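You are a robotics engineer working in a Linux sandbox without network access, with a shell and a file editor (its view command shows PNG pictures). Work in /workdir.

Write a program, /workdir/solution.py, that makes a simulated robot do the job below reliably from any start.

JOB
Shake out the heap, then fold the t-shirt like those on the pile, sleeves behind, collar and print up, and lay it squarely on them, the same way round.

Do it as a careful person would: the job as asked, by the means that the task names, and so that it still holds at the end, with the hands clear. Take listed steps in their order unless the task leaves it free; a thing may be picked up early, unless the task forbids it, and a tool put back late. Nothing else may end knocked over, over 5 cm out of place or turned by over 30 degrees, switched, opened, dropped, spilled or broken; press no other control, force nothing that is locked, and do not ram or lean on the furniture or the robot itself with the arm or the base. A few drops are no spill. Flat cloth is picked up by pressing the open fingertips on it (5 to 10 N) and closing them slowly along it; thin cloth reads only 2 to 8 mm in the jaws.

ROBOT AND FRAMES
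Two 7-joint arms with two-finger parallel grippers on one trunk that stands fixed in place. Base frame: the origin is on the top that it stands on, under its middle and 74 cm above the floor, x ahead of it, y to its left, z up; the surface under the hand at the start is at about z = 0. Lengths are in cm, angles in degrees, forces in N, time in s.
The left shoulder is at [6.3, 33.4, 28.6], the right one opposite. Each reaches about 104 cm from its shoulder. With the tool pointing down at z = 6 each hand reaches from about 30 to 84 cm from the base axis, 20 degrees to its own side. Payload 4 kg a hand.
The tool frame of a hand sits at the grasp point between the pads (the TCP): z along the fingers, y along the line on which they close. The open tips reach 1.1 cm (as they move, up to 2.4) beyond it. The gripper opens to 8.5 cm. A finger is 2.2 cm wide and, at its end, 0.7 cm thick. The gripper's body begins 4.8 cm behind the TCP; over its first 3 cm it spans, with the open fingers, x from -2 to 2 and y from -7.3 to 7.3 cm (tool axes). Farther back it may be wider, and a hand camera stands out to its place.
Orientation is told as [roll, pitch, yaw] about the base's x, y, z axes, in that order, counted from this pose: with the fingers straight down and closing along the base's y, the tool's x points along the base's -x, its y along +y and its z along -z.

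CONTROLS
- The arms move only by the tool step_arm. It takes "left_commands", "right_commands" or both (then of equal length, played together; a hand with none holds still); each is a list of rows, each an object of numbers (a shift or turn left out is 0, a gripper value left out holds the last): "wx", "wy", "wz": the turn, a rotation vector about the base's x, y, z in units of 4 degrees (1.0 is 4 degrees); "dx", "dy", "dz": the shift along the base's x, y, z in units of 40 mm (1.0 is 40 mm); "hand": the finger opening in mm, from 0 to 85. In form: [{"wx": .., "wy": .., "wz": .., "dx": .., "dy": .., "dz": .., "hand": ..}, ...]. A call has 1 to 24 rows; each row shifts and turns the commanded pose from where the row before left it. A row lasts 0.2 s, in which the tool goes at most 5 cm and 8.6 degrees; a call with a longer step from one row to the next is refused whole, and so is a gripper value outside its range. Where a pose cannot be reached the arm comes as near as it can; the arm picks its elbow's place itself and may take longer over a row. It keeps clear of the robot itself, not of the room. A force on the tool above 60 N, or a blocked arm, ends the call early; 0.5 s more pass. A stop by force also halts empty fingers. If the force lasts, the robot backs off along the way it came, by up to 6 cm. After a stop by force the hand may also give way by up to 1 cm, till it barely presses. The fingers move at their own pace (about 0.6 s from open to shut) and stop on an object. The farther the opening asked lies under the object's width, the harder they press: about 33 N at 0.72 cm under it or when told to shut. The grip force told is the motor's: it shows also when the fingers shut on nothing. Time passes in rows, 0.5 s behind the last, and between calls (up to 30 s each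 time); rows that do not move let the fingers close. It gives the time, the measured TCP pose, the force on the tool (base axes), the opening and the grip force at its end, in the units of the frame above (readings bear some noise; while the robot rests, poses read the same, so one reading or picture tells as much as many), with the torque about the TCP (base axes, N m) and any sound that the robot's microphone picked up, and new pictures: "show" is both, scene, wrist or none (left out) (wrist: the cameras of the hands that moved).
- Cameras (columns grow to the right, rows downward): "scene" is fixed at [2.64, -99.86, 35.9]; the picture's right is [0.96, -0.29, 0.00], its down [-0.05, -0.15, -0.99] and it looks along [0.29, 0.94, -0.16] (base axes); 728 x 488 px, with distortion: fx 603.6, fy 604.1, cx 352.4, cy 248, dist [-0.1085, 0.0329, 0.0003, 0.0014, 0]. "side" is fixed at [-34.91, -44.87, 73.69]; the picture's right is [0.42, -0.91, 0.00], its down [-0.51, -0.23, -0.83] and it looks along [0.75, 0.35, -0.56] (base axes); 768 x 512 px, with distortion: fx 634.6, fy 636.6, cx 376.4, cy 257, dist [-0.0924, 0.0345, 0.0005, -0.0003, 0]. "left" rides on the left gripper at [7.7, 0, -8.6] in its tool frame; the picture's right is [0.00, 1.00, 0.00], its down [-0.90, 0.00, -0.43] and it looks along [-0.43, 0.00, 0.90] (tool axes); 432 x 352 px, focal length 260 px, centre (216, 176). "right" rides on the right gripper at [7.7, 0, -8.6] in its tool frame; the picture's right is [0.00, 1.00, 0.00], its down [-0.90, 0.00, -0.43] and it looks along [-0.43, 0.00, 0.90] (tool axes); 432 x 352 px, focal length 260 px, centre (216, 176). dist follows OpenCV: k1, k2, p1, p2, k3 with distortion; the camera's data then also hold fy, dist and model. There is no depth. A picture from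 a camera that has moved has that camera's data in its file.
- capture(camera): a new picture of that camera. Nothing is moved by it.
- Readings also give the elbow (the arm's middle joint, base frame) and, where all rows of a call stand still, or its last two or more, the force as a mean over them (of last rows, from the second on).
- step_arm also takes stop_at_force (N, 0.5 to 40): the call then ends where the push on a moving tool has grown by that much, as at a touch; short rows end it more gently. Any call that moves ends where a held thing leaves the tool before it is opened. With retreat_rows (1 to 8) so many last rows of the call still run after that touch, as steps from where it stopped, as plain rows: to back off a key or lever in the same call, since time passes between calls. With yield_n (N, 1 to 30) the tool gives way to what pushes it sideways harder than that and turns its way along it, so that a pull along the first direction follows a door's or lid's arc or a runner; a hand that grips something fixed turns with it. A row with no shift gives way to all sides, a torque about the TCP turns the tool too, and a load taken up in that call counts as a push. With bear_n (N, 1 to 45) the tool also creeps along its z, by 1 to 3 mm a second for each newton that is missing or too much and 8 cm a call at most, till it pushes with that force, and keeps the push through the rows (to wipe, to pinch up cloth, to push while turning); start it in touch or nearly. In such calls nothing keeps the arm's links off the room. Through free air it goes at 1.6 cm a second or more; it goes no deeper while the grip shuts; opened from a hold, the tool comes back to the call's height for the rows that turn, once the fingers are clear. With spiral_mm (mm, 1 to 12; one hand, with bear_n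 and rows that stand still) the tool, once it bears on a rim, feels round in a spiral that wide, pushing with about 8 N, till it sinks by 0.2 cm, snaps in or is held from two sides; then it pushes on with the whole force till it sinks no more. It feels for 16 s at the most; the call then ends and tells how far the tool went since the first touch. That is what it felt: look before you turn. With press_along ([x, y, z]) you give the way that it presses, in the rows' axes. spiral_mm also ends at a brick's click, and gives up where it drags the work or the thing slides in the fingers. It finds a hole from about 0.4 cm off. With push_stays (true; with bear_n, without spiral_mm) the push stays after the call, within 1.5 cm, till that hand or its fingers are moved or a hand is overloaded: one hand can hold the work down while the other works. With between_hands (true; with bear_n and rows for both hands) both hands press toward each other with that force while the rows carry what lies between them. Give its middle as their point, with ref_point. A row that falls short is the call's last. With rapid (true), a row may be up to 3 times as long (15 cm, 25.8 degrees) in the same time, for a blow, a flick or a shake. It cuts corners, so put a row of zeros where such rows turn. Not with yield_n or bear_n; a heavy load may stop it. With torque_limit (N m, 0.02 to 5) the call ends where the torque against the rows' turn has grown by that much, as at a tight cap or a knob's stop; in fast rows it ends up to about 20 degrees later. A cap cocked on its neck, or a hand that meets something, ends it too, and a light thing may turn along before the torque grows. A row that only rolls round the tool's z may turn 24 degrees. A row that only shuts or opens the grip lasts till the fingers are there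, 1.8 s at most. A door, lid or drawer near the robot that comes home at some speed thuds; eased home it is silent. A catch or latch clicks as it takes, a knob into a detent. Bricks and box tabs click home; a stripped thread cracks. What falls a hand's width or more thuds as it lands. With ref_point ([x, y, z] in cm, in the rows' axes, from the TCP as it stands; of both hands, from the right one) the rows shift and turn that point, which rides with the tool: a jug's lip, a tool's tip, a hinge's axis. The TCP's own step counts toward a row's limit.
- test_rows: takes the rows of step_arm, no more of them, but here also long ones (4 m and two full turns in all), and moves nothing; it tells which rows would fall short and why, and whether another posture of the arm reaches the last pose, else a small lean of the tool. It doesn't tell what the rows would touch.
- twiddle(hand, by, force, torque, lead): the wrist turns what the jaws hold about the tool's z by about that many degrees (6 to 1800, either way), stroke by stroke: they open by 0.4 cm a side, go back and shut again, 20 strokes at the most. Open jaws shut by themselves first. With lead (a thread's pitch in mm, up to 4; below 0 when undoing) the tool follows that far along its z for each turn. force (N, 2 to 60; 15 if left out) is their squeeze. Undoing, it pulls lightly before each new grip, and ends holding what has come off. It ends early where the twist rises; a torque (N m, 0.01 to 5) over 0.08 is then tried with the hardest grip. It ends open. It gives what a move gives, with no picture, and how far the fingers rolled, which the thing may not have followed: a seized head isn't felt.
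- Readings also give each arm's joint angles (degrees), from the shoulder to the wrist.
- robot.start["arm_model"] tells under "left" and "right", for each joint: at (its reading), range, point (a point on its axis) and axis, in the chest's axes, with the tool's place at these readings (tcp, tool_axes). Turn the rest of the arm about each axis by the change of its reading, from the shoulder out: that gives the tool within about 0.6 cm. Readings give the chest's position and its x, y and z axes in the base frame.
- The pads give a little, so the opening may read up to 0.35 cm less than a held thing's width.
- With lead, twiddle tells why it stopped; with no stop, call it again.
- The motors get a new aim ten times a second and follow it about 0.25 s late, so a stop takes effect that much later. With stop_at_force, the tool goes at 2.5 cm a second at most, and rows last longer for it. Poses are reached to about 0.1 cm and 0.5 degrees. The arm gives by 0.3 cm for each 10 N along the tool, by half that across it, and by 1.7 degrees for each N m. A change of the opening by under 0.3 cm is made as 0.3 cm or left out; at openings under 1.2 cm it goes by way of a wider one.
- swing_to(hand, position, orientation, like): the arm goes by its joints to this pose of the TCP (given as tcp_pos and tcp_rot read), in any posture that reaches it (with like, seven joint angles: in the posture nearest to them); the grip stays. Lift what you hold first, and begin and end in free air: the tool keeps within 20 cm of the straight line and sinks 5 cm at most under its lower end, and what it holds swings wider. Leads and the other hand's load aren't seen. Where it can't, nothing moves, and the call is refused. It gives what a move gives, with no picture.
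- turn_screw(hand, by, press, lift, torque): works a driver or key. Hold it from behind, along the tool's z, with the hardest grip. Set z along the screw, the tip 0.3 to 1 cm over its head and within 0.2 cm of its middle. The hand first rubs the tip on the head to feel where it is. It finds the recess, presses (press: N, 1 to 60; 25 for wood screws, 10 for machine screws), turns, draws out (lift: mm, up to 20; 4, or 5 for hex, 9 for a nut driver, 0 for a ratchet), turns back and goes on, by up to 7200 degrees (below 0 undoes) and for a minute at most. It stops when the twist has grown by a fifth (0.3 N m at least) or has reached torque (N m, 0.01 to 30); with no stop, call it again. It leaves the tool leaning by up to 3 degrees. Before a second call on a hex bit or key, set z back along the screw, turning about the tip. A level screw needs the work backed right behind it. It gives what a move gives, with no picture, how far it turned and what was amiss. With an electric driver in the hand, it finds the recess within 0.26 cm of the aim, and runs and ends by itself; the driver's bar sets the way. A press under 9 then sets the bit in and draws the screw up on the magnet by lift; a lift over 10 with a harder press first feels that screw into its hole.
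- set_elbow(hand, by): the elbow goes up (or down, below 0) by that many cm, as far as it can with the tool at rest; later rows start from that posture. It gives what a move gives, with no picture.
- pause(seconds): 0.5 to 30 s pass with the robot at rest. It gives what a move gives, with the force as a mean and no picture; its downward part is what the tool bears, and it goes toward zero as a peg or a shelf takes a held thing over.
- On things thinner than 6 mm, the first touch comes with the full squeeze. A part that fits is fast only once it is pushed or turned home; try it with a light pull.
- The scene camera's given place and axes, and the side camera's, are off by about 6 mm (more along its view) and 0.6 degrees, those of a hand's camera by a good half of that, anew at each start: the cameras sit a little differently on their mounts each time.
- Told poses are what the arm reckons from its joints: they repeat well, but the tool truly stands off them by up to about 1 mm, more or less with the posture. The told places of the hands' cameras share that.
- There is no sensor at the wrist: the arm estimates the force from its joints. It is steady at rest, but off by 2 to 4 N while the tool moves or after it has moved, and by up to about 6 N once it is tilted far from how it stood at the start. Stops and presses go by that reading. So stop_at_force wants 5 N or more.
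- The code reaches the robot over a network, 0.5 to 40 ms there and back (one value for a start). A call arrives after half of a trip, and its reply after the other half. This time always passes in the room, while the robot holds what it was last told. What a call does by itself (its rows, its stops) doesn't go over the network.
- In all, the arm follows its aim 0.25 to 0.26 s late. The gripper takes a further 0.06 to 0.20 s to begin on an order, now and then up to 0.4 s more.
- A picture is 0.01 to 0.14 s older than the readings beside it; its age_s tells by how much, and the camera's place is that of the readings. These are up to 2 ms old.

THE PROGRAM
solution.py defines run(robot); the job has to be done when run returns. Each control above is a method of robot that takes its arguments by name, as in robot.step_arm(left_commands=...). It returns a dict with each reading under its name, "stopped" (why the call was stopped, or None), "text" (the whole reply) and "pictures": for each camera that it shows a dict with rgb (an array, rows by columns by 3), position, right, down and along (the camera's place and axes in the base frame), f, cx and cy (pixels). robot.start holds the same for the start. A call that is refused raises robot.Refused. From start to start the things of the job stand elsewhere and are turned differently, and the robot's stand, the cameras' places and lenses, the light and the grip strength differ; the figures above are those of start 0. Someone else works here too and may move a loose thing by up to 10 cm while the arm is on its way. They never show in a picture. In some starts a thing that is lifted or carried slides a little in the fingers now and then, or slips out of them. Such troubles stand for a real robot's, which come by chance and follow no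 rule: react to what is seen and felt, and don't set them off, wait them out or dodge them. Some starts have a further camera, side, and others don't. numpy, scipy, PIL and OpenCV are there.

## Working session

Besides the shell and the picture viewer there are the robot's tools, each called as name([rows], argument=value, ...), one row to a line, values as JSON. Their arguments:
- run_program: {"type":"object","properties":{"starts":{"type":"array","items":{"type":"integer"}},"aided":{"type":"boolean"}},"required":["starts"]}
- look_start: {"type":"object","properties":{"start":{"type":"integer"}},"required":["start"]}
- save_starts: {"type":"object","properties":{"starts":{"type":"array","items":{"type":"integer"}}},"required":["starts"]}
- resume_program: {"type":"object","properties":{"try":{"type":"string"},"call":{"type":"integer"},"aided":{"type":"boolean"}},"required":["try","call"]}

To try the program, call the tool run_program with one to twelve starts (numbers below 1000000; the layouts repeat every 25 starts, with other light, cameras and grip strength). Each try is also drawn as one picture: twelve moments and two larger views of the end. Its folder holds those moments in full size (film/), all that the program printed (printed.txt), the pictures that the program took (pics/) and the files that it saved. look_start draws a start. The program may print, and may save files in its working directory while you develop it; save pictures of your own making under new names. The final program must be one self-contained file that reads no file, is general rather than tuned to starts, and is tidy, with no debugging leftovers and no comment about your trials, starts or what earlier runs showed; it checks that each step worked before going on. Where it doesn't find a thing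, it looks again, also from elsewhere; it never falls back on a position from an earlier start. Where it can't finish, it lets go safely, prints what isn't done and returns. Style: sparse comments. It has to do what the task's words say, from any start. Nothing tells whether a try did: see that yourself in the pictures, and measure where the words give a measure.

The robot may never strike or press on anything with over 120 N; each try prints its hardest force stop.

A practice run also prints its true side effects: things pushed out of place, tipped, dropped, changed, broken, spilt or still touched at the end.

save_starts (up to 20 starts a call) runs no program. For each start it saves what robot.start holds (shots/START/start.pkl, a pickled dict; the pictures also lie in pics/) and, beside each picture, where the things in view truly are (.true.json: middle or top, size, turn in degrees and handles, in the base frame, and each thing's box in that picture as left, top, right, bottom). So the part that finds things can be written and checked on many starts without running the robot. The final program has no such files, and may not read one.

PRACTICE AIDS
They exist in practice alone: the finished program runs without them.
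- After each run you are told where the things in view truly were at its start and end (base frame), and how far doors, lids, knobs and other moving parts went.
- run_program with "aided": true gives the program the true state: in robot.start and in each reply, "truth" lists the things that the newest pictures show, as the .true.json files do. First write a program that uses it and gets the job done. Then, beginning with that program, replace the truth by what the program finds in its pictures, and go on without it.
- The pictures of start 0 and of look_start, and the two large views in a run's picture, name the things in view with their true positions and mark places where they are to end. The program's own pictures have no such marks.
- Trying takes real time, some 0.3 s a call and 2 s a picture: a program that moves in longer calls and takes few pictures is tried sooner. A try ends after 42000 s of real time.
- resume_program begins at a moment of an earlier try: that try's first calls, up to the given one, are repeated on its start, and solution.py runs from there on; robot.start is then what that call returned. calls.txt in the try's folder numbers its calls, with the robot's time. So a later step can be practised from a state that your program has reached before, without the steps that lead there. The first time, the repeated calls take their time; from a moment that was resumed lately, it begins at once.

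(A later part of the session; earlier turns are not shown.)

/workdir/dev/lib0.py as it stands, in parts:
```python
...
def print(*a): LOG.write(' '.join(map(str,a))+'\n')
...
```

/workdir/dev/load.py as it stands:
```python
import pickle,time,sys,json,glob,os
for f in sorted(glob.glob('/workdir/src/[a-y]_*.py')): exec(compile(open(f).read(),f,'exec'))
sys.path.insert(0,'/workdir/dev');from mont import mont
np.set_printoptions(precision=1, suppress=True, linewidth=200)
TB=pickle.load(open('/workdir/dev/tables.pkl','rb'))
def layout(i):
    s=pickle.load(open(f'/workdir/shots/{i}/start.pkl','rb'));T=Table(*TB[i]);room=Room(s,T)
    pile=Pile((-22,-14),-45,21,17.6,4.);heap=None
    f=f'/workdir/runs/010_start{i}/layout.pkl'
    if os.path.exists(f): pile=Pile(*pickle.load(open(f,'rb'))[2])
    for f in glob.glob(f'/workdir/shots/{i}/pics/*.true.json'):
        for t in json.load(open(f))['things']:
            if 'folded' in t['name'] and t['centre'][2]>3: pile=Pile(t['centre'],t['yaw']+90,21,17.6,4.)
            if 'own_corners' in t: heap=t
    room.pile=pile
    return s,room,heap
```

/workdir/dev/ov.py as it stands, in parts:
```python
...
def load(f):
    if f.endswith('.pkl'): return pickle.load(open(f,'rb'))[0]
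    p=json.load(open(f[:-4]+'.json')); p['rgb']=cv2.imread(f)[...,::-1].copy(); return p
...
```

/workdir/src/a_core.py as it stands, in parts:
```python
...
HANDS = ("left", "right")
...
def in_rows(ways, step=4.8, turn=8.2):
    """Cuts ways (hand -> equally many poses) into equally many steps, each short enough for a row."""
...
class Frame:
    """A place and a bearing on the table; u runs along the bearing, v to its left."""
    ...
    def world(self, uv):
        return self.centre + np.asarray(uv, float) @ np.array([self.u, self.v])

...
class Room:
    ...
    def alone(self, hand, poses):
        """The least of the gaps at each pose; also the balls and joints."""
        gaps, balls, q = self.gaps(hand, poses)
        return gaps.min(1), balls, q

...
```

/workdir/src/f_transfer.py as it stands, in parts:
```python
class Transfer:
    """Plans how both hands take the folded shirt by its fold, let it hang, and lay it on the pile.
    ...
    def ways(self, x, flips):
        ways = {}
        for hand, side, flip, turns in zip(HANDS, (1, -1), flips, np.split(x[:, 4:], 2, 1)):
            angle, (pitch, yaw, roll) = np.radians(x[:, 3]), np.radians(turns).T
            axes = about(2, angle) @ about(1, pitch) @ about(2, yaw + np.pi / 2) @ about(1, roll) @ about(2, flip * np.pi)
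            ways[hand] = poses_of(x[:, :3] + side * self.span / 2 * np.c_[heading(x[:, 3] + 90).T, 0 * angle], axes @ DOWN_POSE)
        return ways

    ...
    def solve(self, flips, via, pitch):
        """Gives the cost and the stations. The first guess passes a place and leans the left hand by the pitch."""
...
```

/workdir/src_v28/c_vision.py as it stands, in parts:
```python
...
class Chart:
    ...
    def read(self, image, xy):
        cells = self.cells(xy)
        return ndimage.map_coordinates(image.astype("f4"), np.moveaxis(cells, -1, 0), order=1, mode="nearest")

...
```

```bash
cd /workdir && cat > dev/t2.py <<'E'
exec(open('/workdir/dev/load.py').read())
for i,f,sh,fl,pitch in ((22,(34,6,195),8,(0,1),45),(18,(37,15,150),0,(0,1),45),(6,(40,-3,255),0,(0,1),45),(1,(34,-6,165),0,(1,1),45),(24,(37,15,135),4,(0,1),75)):
    s,room,h=layout(i);p=room.pile;p.length,p.width,p.top=22.3,18.5,4.7
    F=Frame(f[:2],f[2]+180);T=Transfer(room,F.world([(0,6.5),(0,-6.5)]),Frame(p.world((-10.5+sh,0)),p.angle))
    c,x=T.solve(fl,(3,-16) if p.centre[0]<0 else T.aim[8,:2],pitch);w=in_rows(T.ways(x,fl));print(i,c)
    for h in HANDS:
        q=room.alone(h,w[h])[2];k=np.abs(np.diff(q,axis=0)).max(1).argmax();print(h,k,len(q),q[max(k-1,0):k+3].round().astype(int).tolist())
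E
OPENBLAS_NUM_THREADS=1 python3 dev/t2.py
```

```text
22 64.12458439396079
left 1 27 [[-21, 33, 143, 66, -20, -11], [-28, 26, 142, 64, -11, -15], [-36, 21, 141, -59, 1, 102], [-35, 13, 137, 1, 12, 40]]
right 14 27 [[108, -29, 131, -16, 70, 22], [124, -24, 128, -16, 80, 38], [154, -24, 127, -18, 87, 69], [167, -22, 127, -18, 87, 82]]
18 58.263158288812086
left 23 29 [[-92, 31, 94, -35, 66, 29], [-94, 33, 98, -40, 62, 32], [-95, 36, 105, -51, 57, 44], [-96, 41, 106, -59, 58, 53]]
right 1 29 [[56, 39, 120, -20, -4, 16], [55, 32, 121, -88, 0, 84], [54, 26, 119, 2, 7, -7], [53, 21, 116, 3, 15, -9]]
6 59.07254326349856
left 2 29 [[-59, 33, 132, -56, -15, 19], [-52, 28, 130, -73, -3, 41], [-49, 22, 127, -2, 9, -27], [-49, 16, 124, 6, 20, -32]]
right 6 29 [[25, 53, 51, 22, 103, -138], [24, 49, 51, 21, 104, -136], [20, 41, 61, 20, 100, -136], [16, 36, 69, 20, 97, -136]]
1 32.805028201767946
left 5 23 [[-26, 23, 112, -48, 44, -64], [-27, 20, 105, -38, 50, -78], [-32, 19, 99, -31, 54, -94], [-36, 19, 95, -26, 55, -109]]
right 1 23 [[25, 32, 142, -64, -16, 18], [32, 25, 141, -70, -6, 28], [38, 19, 139, -24, 5, -15], [37, 11, 134, -6, 18, -32]]
24 52.508974021789385
left 0 28 [[-3, 46, 103, -27, 55, 152], [-3, 43, 99, -27, 63, 150], [-4, 39, 96, -26, 69, 146]]
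right 0 28 [[62, 39, 119, 74, -6, -61], [57, 32, 121, -55, 0, 66], [55, 26, 120, 18, 7, -8]]
```

```bash
cd /workdir && ls && wc -l src/*.py dev/*.py && cat build.sh && tail -30 log.txt
```

```text
__pycache__
build.sh
dev
pics
runs
shots
solution.py
src
src_v15
src_v28
start0
   247 src/a_core.py
   155 src/b_motion.py
   243 src/c_vision.py
   145 src/d_shape.py
   122 src/e_look.py
   129 src/f_plan.py
    89 src/f_transfer.py
    63 src/g_hands.py
   383 src/h_job.py
    78 src/z_dev.py
     8 dev/e1.py
    19 dev/e2.py
    32 dev/e3.py
     7 dev/e4.py
     9 dev/e5.py
    45 dev/e6.py
    54 dev/e7.py
    16 dev/e8.py
     6 dev/ed.py
    55 dev/fake.py
    35 dev/kin0.py
    14 dev/layouts.py
    54 dev/lib0.py
    16 dev/load.py
    15 dev/mont.py
    69 dev/old_tow.py
    36 dev/ortho.py
    20 dev/ov.py
    24 dev/r0.py
    30 dev/r1.py
    26 dev/r2.py
    25 dev/r3.py
    19 dev/r4.py
    15 dev/r5.py
     9 dev/robust.py
    20 dev/sheet.py
    20 dev/snaps.py
    15 dev/story.py
     4 dev/t.py
    14 dev/t1.py
     7 dev/t2.py
    48 dev/tablefit.py
    21 dev/tile.py
     9 dev/v1.py
    13 dev/views.py
    20 dev/x_common.py
  2503 total
#!/bin/bash
cd /workdir; cat src/[a-y]_*.py src/z_dev.py "$@" > solution.py; python3 -m py_compile solution.py; datetail: cannot open 'log.txt' for reading: No such file or directory
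```

```bash
cd /workdir && cat src/a_core.py src/b_motion.py
```

```text
"""Shake out a t-shirt, fold it and lay it on the pile. Lengths in cm, angles in degrees, base frame."""
import itertools

import cv2
import numpy as np
from scipy import linalg, ndimage, optimize
from scipy.spatial import distance
from scipy.spatial.transform import Rotation

HANDS = ("left", "right")
OTHER = {"left": "right", "right": "left"}
UP = np.array([0.0, 0.0, 1.0])
DOWN_POSE = np.diag([-1.0, 1.0, -1.0])
CAMERA_AT = np.array([7.7, 0.0, -8.6])
CAMERA_AXES = np.array([[0.0, 1.0, 0.0], [-0.903, 0.0, -0.43], [-0.43, 0.0, 0.903]])  # right, down, along
CEILING = 78.5  # underside of the wall cupboard, less a margin
TABLE_SIZE = (80.0, 120.0)


class Trouble(Exception):
    """A step did not work; look again and choose anew."""


# ---------------------------------------------------------------- geometry

def unit(v):
    v = np.asarray(v, float)
    return v / max(np.linalg.norm(v), 1e-9)


def heading(angle):
    return np.array([np.cos(np.radians(angle)), np.sin(np.radians(angle))])


def bearing(v):
    return float(np.degrees(np.arctan2(v[1], v[0])))


def wrap(angle):
    return (angle + 180.0) % 360.0 - 180.0


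def across(v):
    return np.array([-v[1], v[0]])


def at(xy, z):
    return np.array([xy[0], xy[1], z], float)


def about(axis, angle):
    """Rotation matrices about axis 1 (y) or 2 (z) for an array of angles in radians."""
    i, j = ((2, 0), (0, 1))[axis - 1]
    m = np.zeros(np.shape(angle) + (3, 3))
    m[..., axis, axis] = 1
    m[..., i, i] = m[..., j, j] = np.cos(angle)
    m[..., j, i] = np.sin(angle)
    m[..., i, j] = -m[..., j, i]
    return m


def pose(xy, z, yaw, lean=(0.0, 0.0)):
    """A hand pose: the TCP, the bearing of the camera's side, and how far the hand leans toward x and y."""
    return np.array([xy[0], xy[1], z, yaw, lean[0], lean[1]], float)


def tool_axes(poses):
    poses = np.atleast_2d(poses)
    tip = np.stack([-poses[:, 5], poses[:, 4], 0 * poses[:, 4]], 1)
    return (Rotation.from_rotvec(tip, degrees=True).as_matrix()
            @ about(2, np.radians(poses[:, 3])) @ np.diag([1.0, -1.0, -1.0]))


def poses_of(points, axes):
    back = -axes[:, :, 2]
    slope = np.hypot(back[:, 0], back[:, 1])
    lean = back[:, :2] * (np.degrees(np.arctan2(slope, back[:, 2])) / np.maximum(slope, 1e-9))[:, None]
    upright = Rotation.from_rotvec(np.c_[lean[:, 1], -lean[:, 0], 0 * slope], degrees=True).as_matrix() @ axes
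    yaw = np.degrees(np.unwrap(np.arctan2(upright[:, 1, 0], upright[:, 0, 0])))
    return np.c_[points, yaw, lean]


def in_rows(ways, step=4.8, turn=8.2):
    """Cuts ways (hand -> equally many poses) into equally many steps, each short enough for a row."""
    ways = {h: np.asarray(w, float) for h, w in ways.items()}
    cost = 1e-6
    for way in ways.values():
        d = np.diff(way, axis=0)
        lean = np.linalg.norm(way[:, 4:], axis=1)
        spin = np.linalg.norm(d[:, 3:], axis=1) * (1 + np.maximum(lean[1:], lean[:-1]) / 230)
        cost = np.maximum(cost, np.maximum(np.linalg.norm(d[:, :3], axis=1) / step, spin / turn))
    knots = np.r_[0, np.cumsum(cost)]
    t = np.linspace(0, knots[-1], int(np.ceil(knots[-1])) + 1)
    return {h: np.stack([np.interp(t, knots, c) for c in w.T], 1) for h, w in ways.items()}


def from_segments(points, rods):
    """The distance of points from the nearest of some rods (end, end, radius)."""
    flat = np.reshape(points, (-1, 3)).T.astype("f4")
    a, b, radius = (np.array(c, "f4") for c in zip(*rods))
    length = np.linalg.norm(b - a, axis=1)[:, None]
    way = (b - a) / length
    t = way @ flat - (way * a).sum(1)[:, None]
    squares = (flat * flat).sum(0) - 2 * a @ flat + (a * a).sum(1)[:, None] - t * t + (t - np.clip(t, 0, length)) ** 2
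    return (np.sqrt(np.abs(squares)) - radius[:, None]).min(0).reshape(np.shape(points)[:-1])


class Frame:
    """A place and a bearing on the table; u runs along the bearing, v to its left."""

    def __init__(self, centre, angle):
        self.centre, self.angle = np.array(centre[:2], float), float(angle)
        self.u, self.v = heading(angle), heading(angle + 90)

    def world(self, uv):
        return self.centre + np.asarray(uv, float) @ np.array([self.u, self.v])

    def carry(self, poses):
        """Hand poses that are given in this frame, in the base frame."""
        leans = self.world(poses[..., 4:]) - self.centre
        return np.concatenate([self.world(poses[..., :2]), poses[..., 2:4] + [0, self.angle], leans], -1)

    def local(self, xy):
        return (np.asarray(xy, float)[..., :2] - self.centre) @ np.array([self.u, self.v]).T


class Table(Frame):
    """u points at the wall; the origin is the far left corner."""

    def from_wall(self, points):
        return -self.local(points)[..., 0]

    def inside(self, points):
        uv = self.local(points)
        return np.minimum(-uv, uv + TABLE_SIZE).min(-1)


# ---------------------------------------------------------------- the arms

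class Arm:
    """Elbow-up kinematics of one arm and a model of its bulk as balls."""

    HAND = np.array([[0, 0, -31, 5], [0, 0, -25, 4.6], [0, 0, -19, 4.2], [0, 0, -14, 4.2], [0, 0, -9, 4.2],
                     [7.7, 0, -9, 2.2], [5.5, 2.6, -14, 2.6], [5.5, -2.6, -14, 2.6], [-5, 0, -9, 2.2],
                     [0, 4.6, -6, 2.4], [0, -4.6, -6, 2.4], [0, 1.5, -1, 1.6], [0, -1.5, -1, 1.6]], float)
    UPPER, FORE = np.array([0.3, 0.55, 0.8, 1.0]), np.array([0.25, 0.5, 0.75])
    RADII = np.r_[5.5, 5.5, 6, 6.5, 5.5, 5, 4.6, HAND[:, 3]]
    LIMITS = np.array([[-170, -120, 5, -170, -114, -168], [170, 120, 143.5, 170, 114, 168]], float)

    def __init__(self, start, hand):
        model = start["arm_model"][hand]
        points = np.array(model["point"]) + start["chest position"]
        self.shoulder = at(points[0], points[1][2])
        self.upper = np.linalg.norm(points[3] - points[1])
        self.fore = np.linalg.norm(points[5] - points[3])
        self.tool = np.linalg.norm(np.array(model["tcp"]) - model["point"][5])

    def joints(self, poses):
        """Swing, shoulder, elbow and the three wrist angles, with the axes of the tool."""
        poses = np.atleast_2d(poses)
        axes = tool_axes(poses)
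        v = poses[:, :3] - self.tool * axes[:, :, 2] - self.shoulder
        inward = -0.6 * np.sign(self.shoulder[1])
        swing = (np.arctan2(v[:, 1], v[:, 0]) - inward + np.pi) % (2 * np.pi) + inward - np.pi
        bend = ((v ** 2).sum(1) - self.upper ** 2 - self.fore ** 2) / (2 * self.upper * self.fore)
        elbow = np.arccos(np.clip(bend, -1, 1))
        lift = (np.arctan2(np.hypot(v[:, 0], v[:, 1]), v[:, 2])
                - np.arctan2(self.fore * np.sin(elbow), self.upper + self.fore * np.cos(elbow)))
        m = np.swapaxes(about(2, swing) @ about(1, lift + elbow), 1, 2) @ axes * [-1, -1, 1]
        s = np.where(m[:, 0, 2] < 0, -1, 1)
        wrist = (np.arctan2(s * m[:, 1, 2], s * m[:, 0, 2]), s * np.arccos(np.clip(m[:, 2, 2], -1, 1)),
                 np.arctan2(s * m[:, 2, 1], -s * m[:, 2, 0]))
        return np.degrees(np.stack([swing, lift, elbow, *wrist], 1)), axes

    def poses(self, q):
        q = np.radians(q)
        upper = about(2, q[:, 0]) @ about(1, q[:, 1])
        fore = upper @ about(1, q[:, 2])
        axes = fore @ about(2, q[:, 3]) @ about(1, q[:, 4]) @ about(2, q[:, 5]) * [-1, -1, 1]
        tcp = self.shoulder + self.upper * upper[:, :, 2] + self.fore * fore[:, :, 2] + self.tool * axes[:, :, 2]
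        return poses_of(tcp, axes)

    def body(self, poses):
        """The balls' centres and the joints' slack, counted so that it compares with a clearance in cm."""
        poses = np.atleast_2d(poses)
        q, axes = self.joints(poses)
        r = np.radians(q)
        elbow = self.shoulder + self.upper * (about(2, r[:, 0]) @ about(1, r[:, 1]))[:, :, 2]
        hand = poses[:, None, :3] + np.swapaxes(axes @ self.HAND[:, :3].T, 1, 2)
        upper = self.shoulder + self.UPPER[:, None] * (elbow - self.shoulder)[:, None]
        fore = elbow[:, None] + self.FORE[:, None] * (hand[:, 0] - elbow)[:, None]
        slack = np.minimum(q - self.LIMITS[0], self.LIMITS[1] - q) * 0.6
        stretch = self.upper + self.fore - 1.0 - np.linalg.norm(hand[:, 0] - self.shoulder, axis=1)
        return np.concatenate([upper, fore, hand], 1), np.c_[slack, stretch], q


class Room:
    """Knows how much room the arms have."""

    FIXED = [((0, 0, 11), (-15.5, 0, 72), 2.0), ((-15.5, 0, 72), (-15.5, 0, 110), 3.0),
             ((-8, 0, 10.5), (5, 0, 10.5), 3.0), ((0, 0, 0), (0, 0, 4), 4.8)]
    GAP = 2.5

    def __init__(self, start, table):
        self.arms = {h: Arm(start, h) for h in HANDS}
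        self.bases = {h: (at(arm.shoulder, 0), arm.shoulder, 6.0) for h, arm in self.arms.items()}
        self.table, self.pile = table, None

    def gaps(self, hand, poses):
        """The room that each ball and joint has to spare, without regard to the other arm; also the balls and joints."""
        balls, slack, q = self.arms[hand].body(poses)
        radii, z, uv = Arm.RADII, balls[..., 2], self.table.local(balls.reshape(-1, 3)).reshape(len(balls), -1, 2)
        gaps = np.minimum(-uv[..., 0], from_segments(balls, self.FIXED + [self.bases[OTHER[hand]]]))
        gaps[:, 8:] = np.minimum(gaps[:, 8:], from_segments(balls[:, 8:], [self.bases[hand]]))
        gaps = np.minimum(gaps - self.GAP, uv[..., 1] + TABLE_SIZE[1] + 5) - radii
        gaps = np.minimum(gaps, 3 * np.minimum(CEILING - radii - z, z - np.where(radii > 2, radii + 0.5, -99)))
        return np.c_[gaps, slack], balls, q

    def alone(self, hand, poses):
        """The least of the gaps at each pose; also the balls and joints."""
        gaps, balls, q = self.gaps(hand, poses)
        return gaps.min(1), balls, q

    def around(self, points):
        """How far points are from the wall, the mast and the arms' bases."""
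        return np.minimum(self.table.from_wall(points), from_segments(points, self.FIXED + list(self.bases.values())))

    def apart(self, a, b):
        """The room between each set of balls of one arm and each of the other."""
        gaps = distance.cdist(np.swapaxes(a, 0, 1).reshape(-1, 3), np.swapaxes(b, 0, 1).reshape(-1, 3))
        gaps = (gaps.reshape(len(Arm.RADII), -1) - Arm.RADII[:, None]).min(0).reshape(len(a), -1, len(b))
        return (gaps - Arm.RADII[:, None]).min(1) - self.GAP

    def spare(self, ways, moving=True):
        """The least room along ways (hand -> poses, or one pose for a hand at rest)."""
        least, balls = 99.0, []
        for hand, way in ways.items():
            room, b, q = self.alone(hand, way)
            balls.append(b)
            if len(room) > 1 or not moving:
                least = min(least, room.min())
            if moving and len(q) > 1 and np.abs(np.diff(q, axis=0)).max() > 45:
                return -50.0
        if len(balls) == 2:
            gaps = self.apart(*balls)
            least = min(least, (gaps if 1 in gaps.shape else gaps.diagonal()).min())
        return least


class Rig:
    """Moves the arms and keeps their newest readings."""

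    def __init__(self, robot, room):
        self.robot, self.room, self.state = robot, room, robot.start
        self.random = np.random.default_rng(0)

    def now(self, hand):
        axes = Rotation.from_euler("xyz", self.state[hand + "_tcp_rot"], degrees=True).as_matrix() @ DOWN_POSE
        return poses_of(np.array([self.state[hand + "_tcp_pos"]]), axes[None])[0]

    def width(self, hand):
        return self.state[hand + "_width"]

    def holds(self, hand):
        return 0.06 < self.width(hand) < 4.5 and self.state[hand + "_finger_force"] > 3

    def picture(self, camera):
        return self.robot.capture(camera=camera)["pictures"][camera]

    def settle(self):
        self.state = self.robot.pause(seconds=0.5)

    def play(self, rows, **options):
        """Gives why the rows were stopped, or None."""
        self.state = self.robot.step_arm(**{h + "_commands": r for h, r in rows.items()}, **options)
        return self.state["stopped"]

    @staticmethod
    def rows(way, opening=None):
        axes = tool_axes(way)
        turns = Rotation.from_matrix(axes[1:] @ np.swapaxes(axes[:-1], 1, 2)).as_rotvec(degrees=True)
        steps = np.c_[np.diff(way[:, :3], axis=0), turns] / 4
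        rows = [dict(zip(("dx", "dy", "dz", "wx", "wy", "wz"), map(float, s))) for s in steps]
        if opening is not None:
            rows[0]["hand"] = opening
        return rows

    def from_here(self, hand, way):
        way = np.atleast_2d(np.array(way, float))
        here = self.now(hand)
        here[3] = way[0, 3] + wrap(here[3] - way[0, 3])
        return np.vstack([here, way])

    def follow(self, ways, step=4.8, opening=None):
        """Leads the hands along their ways together, also on past a slip, and checks that they got there."""
        ways = in_rows({h: self.from_here(h, w) for h, w in ways.items()}, step)
        count = len(next(iter(ways.values()))) - 1
        size = int(np.ceil(count / np.ceil(count / 24)))
        for i in range(0, count, size):
            part = {h: w[i:i + size + 1] for h, w in ways.items()}
            holding = [h for h in HANDS if self.holds(h)]
            stopped = self.play({h: self.rows(w, opening) for h, w in part.items()})
            if stopped:
                self.settle()
                if all(map(self.holds, holding)):
                    raise Trouble(stopped)
                done = i + sum(np.linalg.norm(w[:, :3] - self.now(h)[:3], axis=1) for h, w in part.items()).argmin()
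                return self.follow({h: w[min(done + 1, count):] for h, w in ways.items()}, step, opening)
        for hand, way in ways.items():
            if np.linalg.norm(self.now(hand)[:3] - way[-1, :3]) > 1.5:
                raise Trouble(f"the {hand} hand fell short")

    def route(self, hand, start, goal, other, floor=16.0):
        """A free way for one hand while the other rests, or None. Knots in joint space are bent till it is free."""
        room, arm = self.room, self.room.arms[hand]
        resting = room.alone(OTHER[hand], other)[1]

        def gaps(way):
            spare, balls, q = room.alone(hand, way)
            return np.minimum(spare, room.apart(balls, resting)[:, 0]), q

        ends = gaps(np.array([start, goal]))[0]
        if ends[1] < -1.8:
            return None
        need = min(0.0, ends.min() - 0.4)
        raised = [p + [0, 0, max(floor - p[2], 0), 0, 0, 0] for p in (start, goal)]
        for i, p in enumerate((start, goal)):
            if gaps(raised[i][None])[0][0] < need:
                raised[i] = p
        first, last = arm.joints(np.array(raised))[0]
        lowest = min(floor, raised[0][2], raised[1][2]) - 2

        def judge(vias):
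            knots = np.vstack([first, vias, last])
            middle = arm.poses(np.vstack([np.linspace(a, b, 10) for a, b in zip(knots, knots[1:])]))
            way = np.vstack([start, middle, goal])
            way[:, 3] = np.unwrap(way[:, 3], period=360)
            way = in_rows({hand: way})[hand]
            gap, q = gaps(way)
            least = min(gap.min(), middle[:, 2].min() - lowest, 45 - np.abs(np.diff(q, axis=0)).max())
            return 20 * min(least - need, 0) - (np.maximum(2 - gap, 0) ** 1.5).sum() - 0.3 * len(way), least, way, vias

        best = judge(np.linspace(first, last, 5)[1:-1])
        for attempt in range(400):
            if best[1] > (min(1.5, ends.min() - 0.1) if attempt < 80 else need):
                break
            bend = np.outer(self.random.choice([0, 0.5, 1], 3), self.random.normal(size=6) * (self.random.random(6) < 0.5))
            vias = best[3] + bend * [25, 15, 20, 10, 15, 40] * self.random.choice([0.3, 1])
            best = max(best, judge(np.clip(vias, Arm.LIMITS[0] + 2, Arm.LIMITS[1] - 2)), key=lambda c: c[0])
        return best[2] if best[1] >= need else None

    def travel(self, goals, opening=None):
        """Takes empty hands to their goals, one after the other."""
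        for detour in (False, True):
            for order in itertools.permutations(goals):
                legs = [(h, self.rest(h)) for h in HANDS] * detour + [(h, goals[h]) for h in order]
                for legs in (legs, legs[1::-1] + legs[2:])[:1 + detour]:
                    place, ways = {h: self.now(h) for h in HANDS}, []
                    for hand, goal in legs:
                        ways.append(self.route(hand, place[hand], goal, place[OTHER[hand]]))
                        place[hand] = goal
                        if ways[-1] is None:
                            break
                    else:
                        for (hand, _), way in zip(legs, ways):
                            self.follow({hand: way[1:]}, opening=opening)
                            self.raise_elbow(hand)
                        return
        raise Trouble("no free way for the arms")

    def raise_elbow(self, hand):
        """Brings the elbow back into the upright plane that the plans count on."""
        arm, here = self.room.arms[hand], self.now(hand)
        balls, _, (q,) = arm.body(here)
        off, roll = np.linalg.norm(balls[0, 3] - self.state[hand + "_elbow"]), abs(self.state[hand + "_joint angles"][2])
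        if roll > 60 or (roll > 35 and abs(q[1]) > 12) or off > 8:
            side = 1 if hand == "left" else -1
            try:
                self.state = self.robot.swing_to(
                    hand=hand, position=self.state[hand + "_tcp_pos"], orientation=self.state[hand + "_tcp_rot"],
                    like=[float(a) for a in (-side * q[0], q[1], 0, q[2], side * q[3], q[4], side * q[5])])
            except self.robot.Refused:
                pass
        elif off > 4:
            self.state = self.robot.set_elbow(hand=hand, by=15)

    def rest(self, hand, avoid=None):
        """A pose beside the working place, clear of the wall and of the other arm's way."""
        base = self.room.arms[hand].shoulder[:2]
        bearings = np.arange(45, -100, -7) * (1 if hand == "left" else -1)
        poses = np.array([pose(base + 27 * heading(a), z, a) for a in bearings for z in (30, 38)])
        room, balls, _ = self.room.alone(hand, poses)
        if avoid is not None:
            room = np.minimum(room, self.room.apart(balls, self.room.alone(OTHER[hand], avoid)[1]).min(1) - 1)
        return poses[np.argmax(room >= min(2.0, room.max()))]

    def bring(self, ways, opening):
        """Takes the hands to the beginnings of their ways; a hand that has none goes aside."""
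        goals = {h: np.atleast_2d(w)[0] for h, w in ways.items()}
        for hand in set(HANDS) - set(ways):
            goals[hand] = self.rest(hand, np.atleast_2d(ways[OTHER[hand]]))
        self.travel({h: g for h, g in goals.items() if h in ways or np.linalg.norm(self.now(h)[:3] - g[:3]) > 2}, opening)
```

```bash
cd /workdir && cat src/c_vision.py src/d_shape.py
```

```text
# ---------------------------------------------------------------- pictures

def rays(pic, points):
    d = np.asarray(points, float) - pic["position"]
    depth = d @ pic["along"]
    near = np.maximum(depth, 1e-3)
    return d @ pic["right"] / near, d @ pic["down"] / near, depth


def project(pic, points):
    x, y, depth = rays(pic, points)
    r2 = x * x + y * y
    hidden = (depth < 1) | (r2 > 1.5)
    if "dist" in pic:
        k1, k2, p1, p2, k3 = pic["dist"]
        gain = 1 + k1 * r2 + k2 * r2 ** 2 + k3 * r2 ** 3
        x, y = (x * gain + 2 * p1 * x * y + p2 * (r2 + 2 * x * x),
                y * gain + p1 * (r2 + 2 * y * y) + 2 * p2 * x * y)
    u, v = pic["cx"] + pic["f"] * x, pic["cy"] + pic.get("fy", pic["f"]) * y
    return np.where(hidden, -9, u).astype("f4"), np.where(hidden, -9, v).astype("f4")


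def sample(pic, image, points):
    """The image's values at a grid of points; NaN where they are out of view."""
    u, v = project(pic, points)
    return cv2.remap(image, u, v, cv2.INTER_LINEAR, borderMode=cv2.BORDER_CONSTANT, borderValue=[np.nan] * 4)


def logs(rgb, blur=0.7):
    return np.log(cv2.GaussianBlur(rgb.astype("f4"), (0, 0), blur) + 6)


def tealness(lg):
    return np.minimum(lg[..., 1], lg[..., 2] + 0.12) - lg[..., 0] - 1.5 * np.maximum(lg[..., 2] - lg[..., 1] - 0.15, 0)


def yellowness(lg):
    return (lg[..., 0] + lg[..., 1]) / 2 - lg[..., 2]


def behind_fingers(x, y):
    return ((y > 0.1 + np.clip(np.abs(x) - 0.5, 0, 0.2)) & (np.abs(x) > 0.29)) | (y > 0.52)


def blocked(pic, room, poses, own=None):
    """Where the robot itself is in the picture."""
    height, width = pic["rgb"].shape[:2]
    mask = np.zeros((height, width), "u1")
    rods = Room.FIXED + list(room.bases.values())
    balls = [(c, r) for a, b, r in rods for c in np.linspace(a, b, int(np.linalg.norm(np.subtract(a, b)) / r) + 2)]
    for hand, p in poses.items():
        body = list(zip(room.arms[hand].body(p)[0][0], Arm.RADII + 1.0))
        balls += body[:3] if hand == own else body
    for centre, radius in balls:
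        depth = rays(pic, centre)[2]
        u, v = project(pic, centre)
        if depth > radius and u != -9:
            reach = np.linalg.norm(centre - pic["position"])
            cv2.circle(mask, (int(u), int(v)), int(pic["f"] * radius * reach / depth ** 2), 1, -1)
    if own:
        y, x = (np.mgrid[:height, :width] - np.array([pic["cy"], pic["cx"]])[:, None, None]) / pic["f"]
        bright = pic["rgb"].max(-1)
        dark = ndimage.binary_opening(bright < 0.62 * np.median(bright), iterations=2, border_value=1)
        mask |= ndimage.binary_dilation(dark & behind_fingers(x * 1.1, y + 0.06), iterations=7)
    return mask > 0


def find_table(pics):
    """Fits the table's outline: it is grey, and the wall and the floor around it are warmer in colour."""
    images = []
    for pic in pics:
        lg = logs(pic["rgb"], 0.9)
        lg[(tealness(lg) > 0.15) | (lg.max(-1) < np.log(40))] = np.nan
        images.append(lg[..., 0] - lg[..., 2] + 0.25 * lg[..., 1])
        images.append(lg[..., 0] - lg[..., 2])

    def steps(angle, wall, side, lengthwise, far):
        frame = Frame((0, 0), angle)
        grid = np.stack(np.meshgrid(wall, side, indexing="ij"), -1)
        points = np.dstack([frame.world(grid), np.zeros(grid.shape[:2])])
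        total = 0
        for pic, image in zip(pics, images[(0 if far else 1)::2]):
            seen = sample(pic, image, points)
            seen = seen if lengthwise else seen.T
            total = total + np.nan_to_num(np.clip(seen[2:] - seen[:-2], -0.15, 0.15))
        return np.pad(total, ((1, 1), (0, 0)))

    grid = np.arange(-130.0, 130.5)
    depth, length = (int(s) for s in TABLE_SIZE)
    best = (-np.inf,)
    for angle in np.arange(-75, 76, 1.5):
        ends = np.cumsum(ndimage.maximum_filter1d(steps(angle, grid, grid, True, False), 1, 0), 1)
        sides = np.cumsum(steps(angle, grid, grid, False, False), 1)
        u, v = np.meshgrid(np.arange(150, 130 + depth), np.arange(135, 125 + length), indexing="ij")
        edges = [ends[u, v] - ends[u, v - length], ends[u - depth, v - length] - ends[u - depth, v],
                 sides[v, u] - sides[v, u - depth], sides[v - length, u - depth] - sides[v - length, u]]
        score = sum(ndimage.uniform_filter(np.sign(e) * np.abs(e) ** 0.8, 3) for e in edges)
        i = np.unravel_index(score.argmax(), score.shape)
        best = max(best, (score[i], angle, grid[u[i]], grid[v[i]]))
    _, rough, wall, side = best
    offsets = wall + np.arange(-6, 6, 0.4)
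    fits = []
    for angle in rough + np.arange(-2.5, 2.6, 0.5):
        score = steps(angle, offsets, side - np.arange(2, length - 2), True, True).sum(1)
        fits.append((score.max(), angle, offsets[score.argmax()]))
    _, angle, wall = max(fits)
    return Table(Frame((0, 0), angle).world([wall, side]), angle)


class View:
    """A picture with its colours set against the table's grey: where cloth is, and where the print."""

    def __init__(self, pic, room, poses, own=None):
        self.pic = pic
        hidden = blocked(pic, room, poses, own)
        lg = logs(pic["rgb"], 0.5)
        grid = np.stack(np.meshgrid(*(-np.arange(3, s - 2, 1.5) for s in TABLE_SIZE)), -1)
        grey = sample(pic, np.where((hidden | (tealness(lg) > 0.15))[..., None], np.nan, lg),
                      np.dstack([room.table.world(grid), np.zeros(grid.shape[:2])])).reshape(-1, 3)
        grey = grey[np.isfinite(grey[:, 0])]
        if len(grey) > 40:
            lg = lg - np.median(grey - grey.mean(1, keepdims=True), axis=0).astype("f4")
        teal = tealness(lg)
        level = np.median(teal[teal > 0.3]) if (teal > 0.3).sum() > 50 else 0.6
        teal = np.clip(teal / np.clip(0.75 * level, 0.35, 0.6), 0, 1)
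        lit = lg.max(-1) > np.log(26)
        sun = self.print_in(lg, teal > 0.5)
        whole = ndimage.binary_closing((teal > 0.5) | sun, iterations=4)
        holes = ndimage.binary_fill_holes(whole) & ~whole & ndimage.binary_dilation(sun, iterations=25)
        rim = (whole | holes) & ndimage.binary_dilation(sun | holes, iterations=7)
        self.layers = np.dstack([np.maximum(teal * lit, rim), sun, lg[..., 1]]).astype("f4")
        self.layers[hidden & (self.layers[..., 0] < 0.7)] = np.nan

    @staticmethod
    def print_in(lg, teal):
        """The warm patches that lie in teal; strong yellow may also lie at its edge."""
        labels, count = ndimage.label((lg[..., 0] - lg[..., 2] > 0.35) & (lg[..., 0] > np.log(45)))
        index = np.arange(count + 1)
        ring = np.where(ndimage.maximum_filter(labels, 7) > 0, 0, ndimage.maximum_filter(labels, 11))
        share = np.bincount(ring.ravel(), teal.ravel(), count + 1) / (np.bincount(ring.ravel(), None, count + 1) + 1)
        yellow = ndimage.mean((yellowness(lg) > 0.9) & (lg[..., 0] - lg[..., 1] < 0.35), labels, index)
        within = (index > 0) & (share > 0.62)
        beside = np.isin(index, labels[ndimage.binary_dilation(within[labels], iterations=6)])
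        return (within | ((index > 0) & (yellow > 0.25) & (beside | (share > 0.2))))[labels]


class Chart:
    """What the views agree on, seen from above at the height z."""

    CELL = 0.25

    def __init__(self, views, table, z=0.4):
        self.table, self.views, self.z = table, views, z
        grid = np.stack(np.meshgrid(*(-np.arange(-4, s + 4, self.CELL) for s in TABLE_SIZE), indexing="ij"), -1)
        self.xy = table.world(grid)
        points = np.dstack([self.xy, np.full(grid.shape[:2], z)])
        self.layers = np.array([sample(v.pic, v.layers, points) for v in views])
        known = np.isfinite(self.layers[..., 0])
        self.count = known.sum(0)
        self.on_table = table.inside(self.xy) > 0
        cloth = np.where(known, self.layers[..., 0], 1).min(0) > 0.5
        self.cloth = ndimage.binary_opening(cloth & (self.count > 0), iterations=1)
        self.sun = np.nan_to_num(self.layers[..., 1]).max(0) > 0.5

    def cells(self, xy):
        return (4 - self.table.local(xy)) / self.CELL

    def place(self, cells):
        return self.table.world(4 - np.asarray(cells, float) * self.CELL)

    def read(self, image, xy):
        cells = self.cells(xy)
        return ndimage.map_coordinates(image.astype("f4"), np.moveaxis(cells, -1, 0), order=1, mode="nearest")

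    def blobs(self, mask, least):
        """The connected parts of at least so many square cm, largest first."""
        labels, count = ndimage.label(mask)
        areas = np.bincount(labels.ravel())[1:] * self.CELL ** 2
        return [labels == i + 1 for i in np.argsort(-areas) if areas[i] >= least]

    def behind(self, pile):
        """Where the pile stands, or hides the table from one of the views."""
        eyes = [np.array(view.pic["position"]) for view in self.views]
        places = [self.xy] + [self.xy + (e[:2] - self.xy) * (pile.top - self.z) / (e[2] - self.z) for e in eyes]
        return np.min([pile.distance(xy) for xy in places], 0) < -1.5

    def middle(self, mask):
        return self.xy[mask].mean(0)

    def area(self, mask):
        return mask.sum() * self.CELL ** 2


class Pile(Frame):
    """The top shirt of the pile; u points at its collar."""

    def __init__(self, centre, angle, length, width, top):
        super().__init__(centre, angle)
        self.length, self.width, self.top = length, width, top

    def distance(self, xy):
        """How far points are outside the pile and its board."""
        out = np.abs(self.local(xy)) - [self.length / 2 + 3, self.width / 2 + 3]
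        return np.linalg.norm(np.maximum(out, 0), axis=-1) + np.minimum(out.max(-1), 0)


def box_of(points, rough):
    """The rectangle that fits the points, with its u within 30 degrees of the rough bearing."""
    fits = []
    for angle in rough + np.arange(-30, 30, 0.5):
        uv = Frame((0, 0), angle).local(points)
        low, high = np.percentile(uv, [1.5, 98.5], axis=0)
        fits.append((np.prod(high - low), angle))
    frame = Frame((0, 0), min(fits)[1])
    low, high = np.percentile(frame.local(points), [0.3, 99.7], axis=0)
    return Frame(frame.world((low + high) / 2), frame.angle), high - low


def read_pile(views, table, near):
    """Measures a folded shirt with its print up from two or more views, or gives None."""
    lines = []
    for view in views:
        chart = Chart([view], table, 4.0)
        suns = chart.blobs(ndimage.binary_opening(chart.sun & chart.cloth, iterations=5), 8)
        suns = [m for m in map(chart.middle, suns) if np.linalg.norm(m - near) < 16]
        if suns:
            lines.append((np.array(view.pic["position"]), unit(at(suns[0], 4.0) - view.pic["position"])))
    if len(lines) < 2:
        return None
    flat = [np.eye(3) - np.outer(d, d) for _, d in lines]
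    sun = np.linalg.lstsq(sum(flat), sum(f @ p for f, (p, _) in zip(flat, lines)), rcond=None)[0]
    chart = Chart(views, table, sun[2] - 0.4)
    tops = [b for b in chart.blobs(ndimage.binary_fill_holes(chart.cloth), 200) if chart.read(b, sun[None])[0] > 0.5]
    if not tops:
        return None
    top = ndimage.binary_opening(tops[0], iterations=4)
    box, (length, width) = box_of(chart.xy[top], bearing(chart.middle(top) - sun[:2]))
    if not (15 < width < 26 and 18 < length < 30 and chart.area(top) > 0.8 * length * width):
        return None
    # The box misses the rounded sides and the points of the collar.
    return Pile(box.world([0.45, 0]), box.angle, length + 1.1, width + 0.8, sun[2] + 0.5)


# ---------------------------------------------------------------- the shirt's outline

HALF_LENGTH, HALF_WIDTH = 21.7, 16.0
ARMPIT, SHOULDER, NECK = (4.1, 16.0), (18.1, 13.5), (21.7, 5.2)
PATTERN = [(-HALF_LENGTH, HALF_WIDTH), ARMPIT, (4.1, 21.0), (10.5, 24.5), SHOULDER, NECK, (19.8, 0.0)]


def mirrored(points):
    points = np.array(points, float)
    return np.vstack([points, points[::-1] * [1, -1]])


def along(points, step=1.0):
    points = np.array(points, float)
    knots = np.r_[0, np.cumsum(np.linalg.norm(np.diff(points, axis=0), axis=1))]
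    t = np.linspace(0, knots[-1], int(knots[-1] / step) + 2)
    return np.stack([np.interp(t, knots, c) for c in points.T], 1)


class Shape:
    """A patch of cloth on a chart. Its outline runs counter-clockwise in steps of half a cm."""

    def __init__(self, chart, mask):
        self.chart, self.mask = chart, ndimage.binary_fill_holes(mask)
        self.centre, self.area = chart.middle(self.mask), chart.area(self.mask)
        self.sun = chart.sun & self.mask
        depth = ndimage.distance_transform_edt(self.mask) - ndimage.distance_transform_edt(~self.mask)
        self.depth = ndimage.gaussian_filter((depth - 0.5 * np.sign(depth)) * chart.CELL, 1.0).astype("f4")
        rim = max(cv2.findContours(self.mask.astype("u1"), cv2.RETR_EXTERNAL, cv2.CHAIN_APPROX_NONE)[0], key=len)
        rim = ndimage.gaussian_filter1d(chart.place(rim[:, 0, ::-1]), 1.5, axis=0, mode="wrap")
        rim = rim if cv2.contourArea(rim.astype("f4"), True) > 0 else rim[::-1]
        self.outline = along(np.vstack([rim, rim[0]]), 0.5)[:-1]

    def inside(self, xy):
        """How far points lie inside the outline."""
        return self.chart.read(self.depth, np.atleast_2d(xy))

    def inset(self, point, direction, depth):
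        """The place that lies so deep inside the edge which is met on going from the point in that direction."""
        line = point + np.arange(-5, 8, 0.1)[:, None] * direction
        within = self.inside(line) > 0
        edges = np.flatnonzero(within[:-1] & ~within[1:])
        if not len(edges):
            raise Trouble("the cloth has no edge where one is expected")
        return line[edges[np.abs(edges - 50).argmin()]] + (0.05 - depth) * direction

    def has_moved(self, view, pile):
        """Whether a close view shows table where cloth was, or cloth where none was."""
        chart, eye = Chart([view], self.chart.table, self.chart.z), view.pic["position"]
        near = (np.linalg.norm(chart.xy - eye[:2], axis=-1) < 17) & (chart.count > 0) & ~chart.behind(pile)
        near &= rays(view.pic, np.dstack([chart.xy, np.zeros(near.shape)]))[1] < 0.06  # above the fingers
        xy = chart.xy[near & chart.cloth]
        deepest = np.max([self.inside(xy + (eye[:2] - xy) * z / eye[2]) for z in (0, 2, 4, 6, 9)], 0)
        return chart.area(near & ~chart.cloth & (self.depth > 2.2)) > 8 or chart.area(deepest < -2.2) > 15

    def corners(self, least=40):
        """The places along the outline where it turns outward, and by how much."""
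        z = self.outline @ [1, 1j]
        turn = np.degrees(np.angle((np.roll(z, -7) - z) / (z - np.roll(z, 7))))
        peaks = np.flatnonzero((turn >= ndimage.maximum_filter1d(turn, 9, mode="wrap")) & (turn > least))
        return peaks, turn

    def stitching(self, edge):
        """How plainly a dark seam runs inside a stretch of the outline."""
        inward = across(unit(edge[-1] - edge[0]))
        points = edge[:, None] + np.arange(0.25, 3.5, 0.125)[:, None] * inward
        best = 0.0
        for layer in self.chart.layers:
            shade = self.chart.read(layer[..., 2], points)
            dips = np.minimum(shade[:, :-10], shade[:, 10:]) - shade[:, 5:-5]
            dips = dips[np.isfinite(dips).all(1)]
            if len(dips) > len(edge) / 3:
                dips = ndimage.maximum_filter1d(ndimage.uniform_filter1d(dips, 7, axis=0), 3, axis=1)
                best = max(best, np.percentile(dips, 30, axis=0).max())
        return best

    def hems(self):
        """Edges that may be the hem, the likeliest first: a cost, a frame whose u points inward, the width."""
        peaks, turn = self.corners()
        found = []
        for i, j in itertools.permutations(peaks, 2):
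            edge = np.roll(self.outline, -i, axis=0)[:(j - i) % len(self.outline) + 1]
            width = np.linalg.norm(edge[-1] - edge[0])
            if not (25 < width < 35 and len(edge) < 2.5 * width):
                continue
            frame = Frame((edge[0] + edge[-1]) / 2, bearing(edge[-1] - edge[0]) + 90)
            bow = np.abs(frame.local(edge)[:, 0]).max()
            cost = (abs(width - 31) / 2 + bow / 2 + (abs(turn[i] - 75) + abs(turn[j] - 75)) / 60
                    + 2.5 * max(0, 1 - self.stitching(edge[4:-4]) / 0.04))
            found.append((cost, frame, width))
        return sorted(found, key=lambda f: f[0])

    def tip(self, index, depth=2.3):
        """A place to pinch just inside a corner."""
        corner = self.outline[index]
        near = self.chart.xy[self.mask]
        return corner + depth * unit(near[np.linalg.norm(near - corner, axis=1) < 4].mean(0) - corner)

    def fit(self, frame, points):
        """Moves the frame till the points (u, v) lie on the outline."""
        def placed(x):
            return Frame(frame.world(x[:2]), frame.angle + 3 * x[2])

        def off(x):
            return self.inside(placed(x).world(points)).astype(float)

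        def slopes(x):
            return np.stack([(off(x + d) - off(x - d)) / 0.2 for d in 0.1 * np.eye(3)], 1)

        x = np.zeros(3)
        for scale in (2.0, 0.4):
            x = optimize.least_squares(off, x, slopes, loss="cauchy", f_scale=scale, max_nfev=25).x
        return placed(x)

    def beyond(self, frame, polygon):
        """How far the cloth sticks out of a polygon (u, v)."""
        polygon = np.array(polygon, "f4")
        return max(-cv2.pointPolygonTest(polygon, (float(u), float(v)), True) for u, v in frame.local(self.outline))


class Spread:
    """How well an outline agrees with a flat shirt that has the given sides (1, -1) folded in to half a width."""

    def __init__(self, shape, guess, folded, half):
        edges, tops, limits, self.folded = [], [], [], folded
        for side in (1, -1):
            if side in folded:
                edge, top = [(-18, half), (17, half)], [(20.3, half - 1)]
                limit = [(-HALF_LENGTH, half), (0, half), (7, half + 6), (14, half + 6), (20, half)]
            else:
                edge, top, limit = [(-18, HALF_WIDTH), (1, HALF_WIDTH)], [SHOULDER], PATTERN[:-2]
            edges.append(along(edge) * [1, side])
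            tops.append(along(top + PATTERN[-2:], 0.5) * [1, side])
            limits.append((np.array(limit + PATTERN[-2:]) * [1, side])[::side])
        self.frame = shape.fit(guess, np.vstack(edges + tops))
        self.sides = {s: shape.inside(self.frame.world(e)) for s, e in zip((1, -1), edges)}
        top = shape.inside(self.frame.world(np.vstack(tops)))
        self.hem = shape.inside(self.frame.world(along([(-HALF_LENGTH, 2 - half), (-HALF_LENGTH, half - 2)])))
        self.beyond = shape.beyond(self.frame, np.vstack(limits))
        off = np.concatenate([*self.sides.values(), top])
        self.misfit, self.missing = np.minimum(np.abs(off), 2.5).mean(), -off.min()
        self.good = (self.misfit < 0.65 + 0.15 * len(folded) and self.missing < 2.0 + 0.6 * len(folded)
                     and self.beyond < 2.5 and self.hem.min() > -3.5)
```

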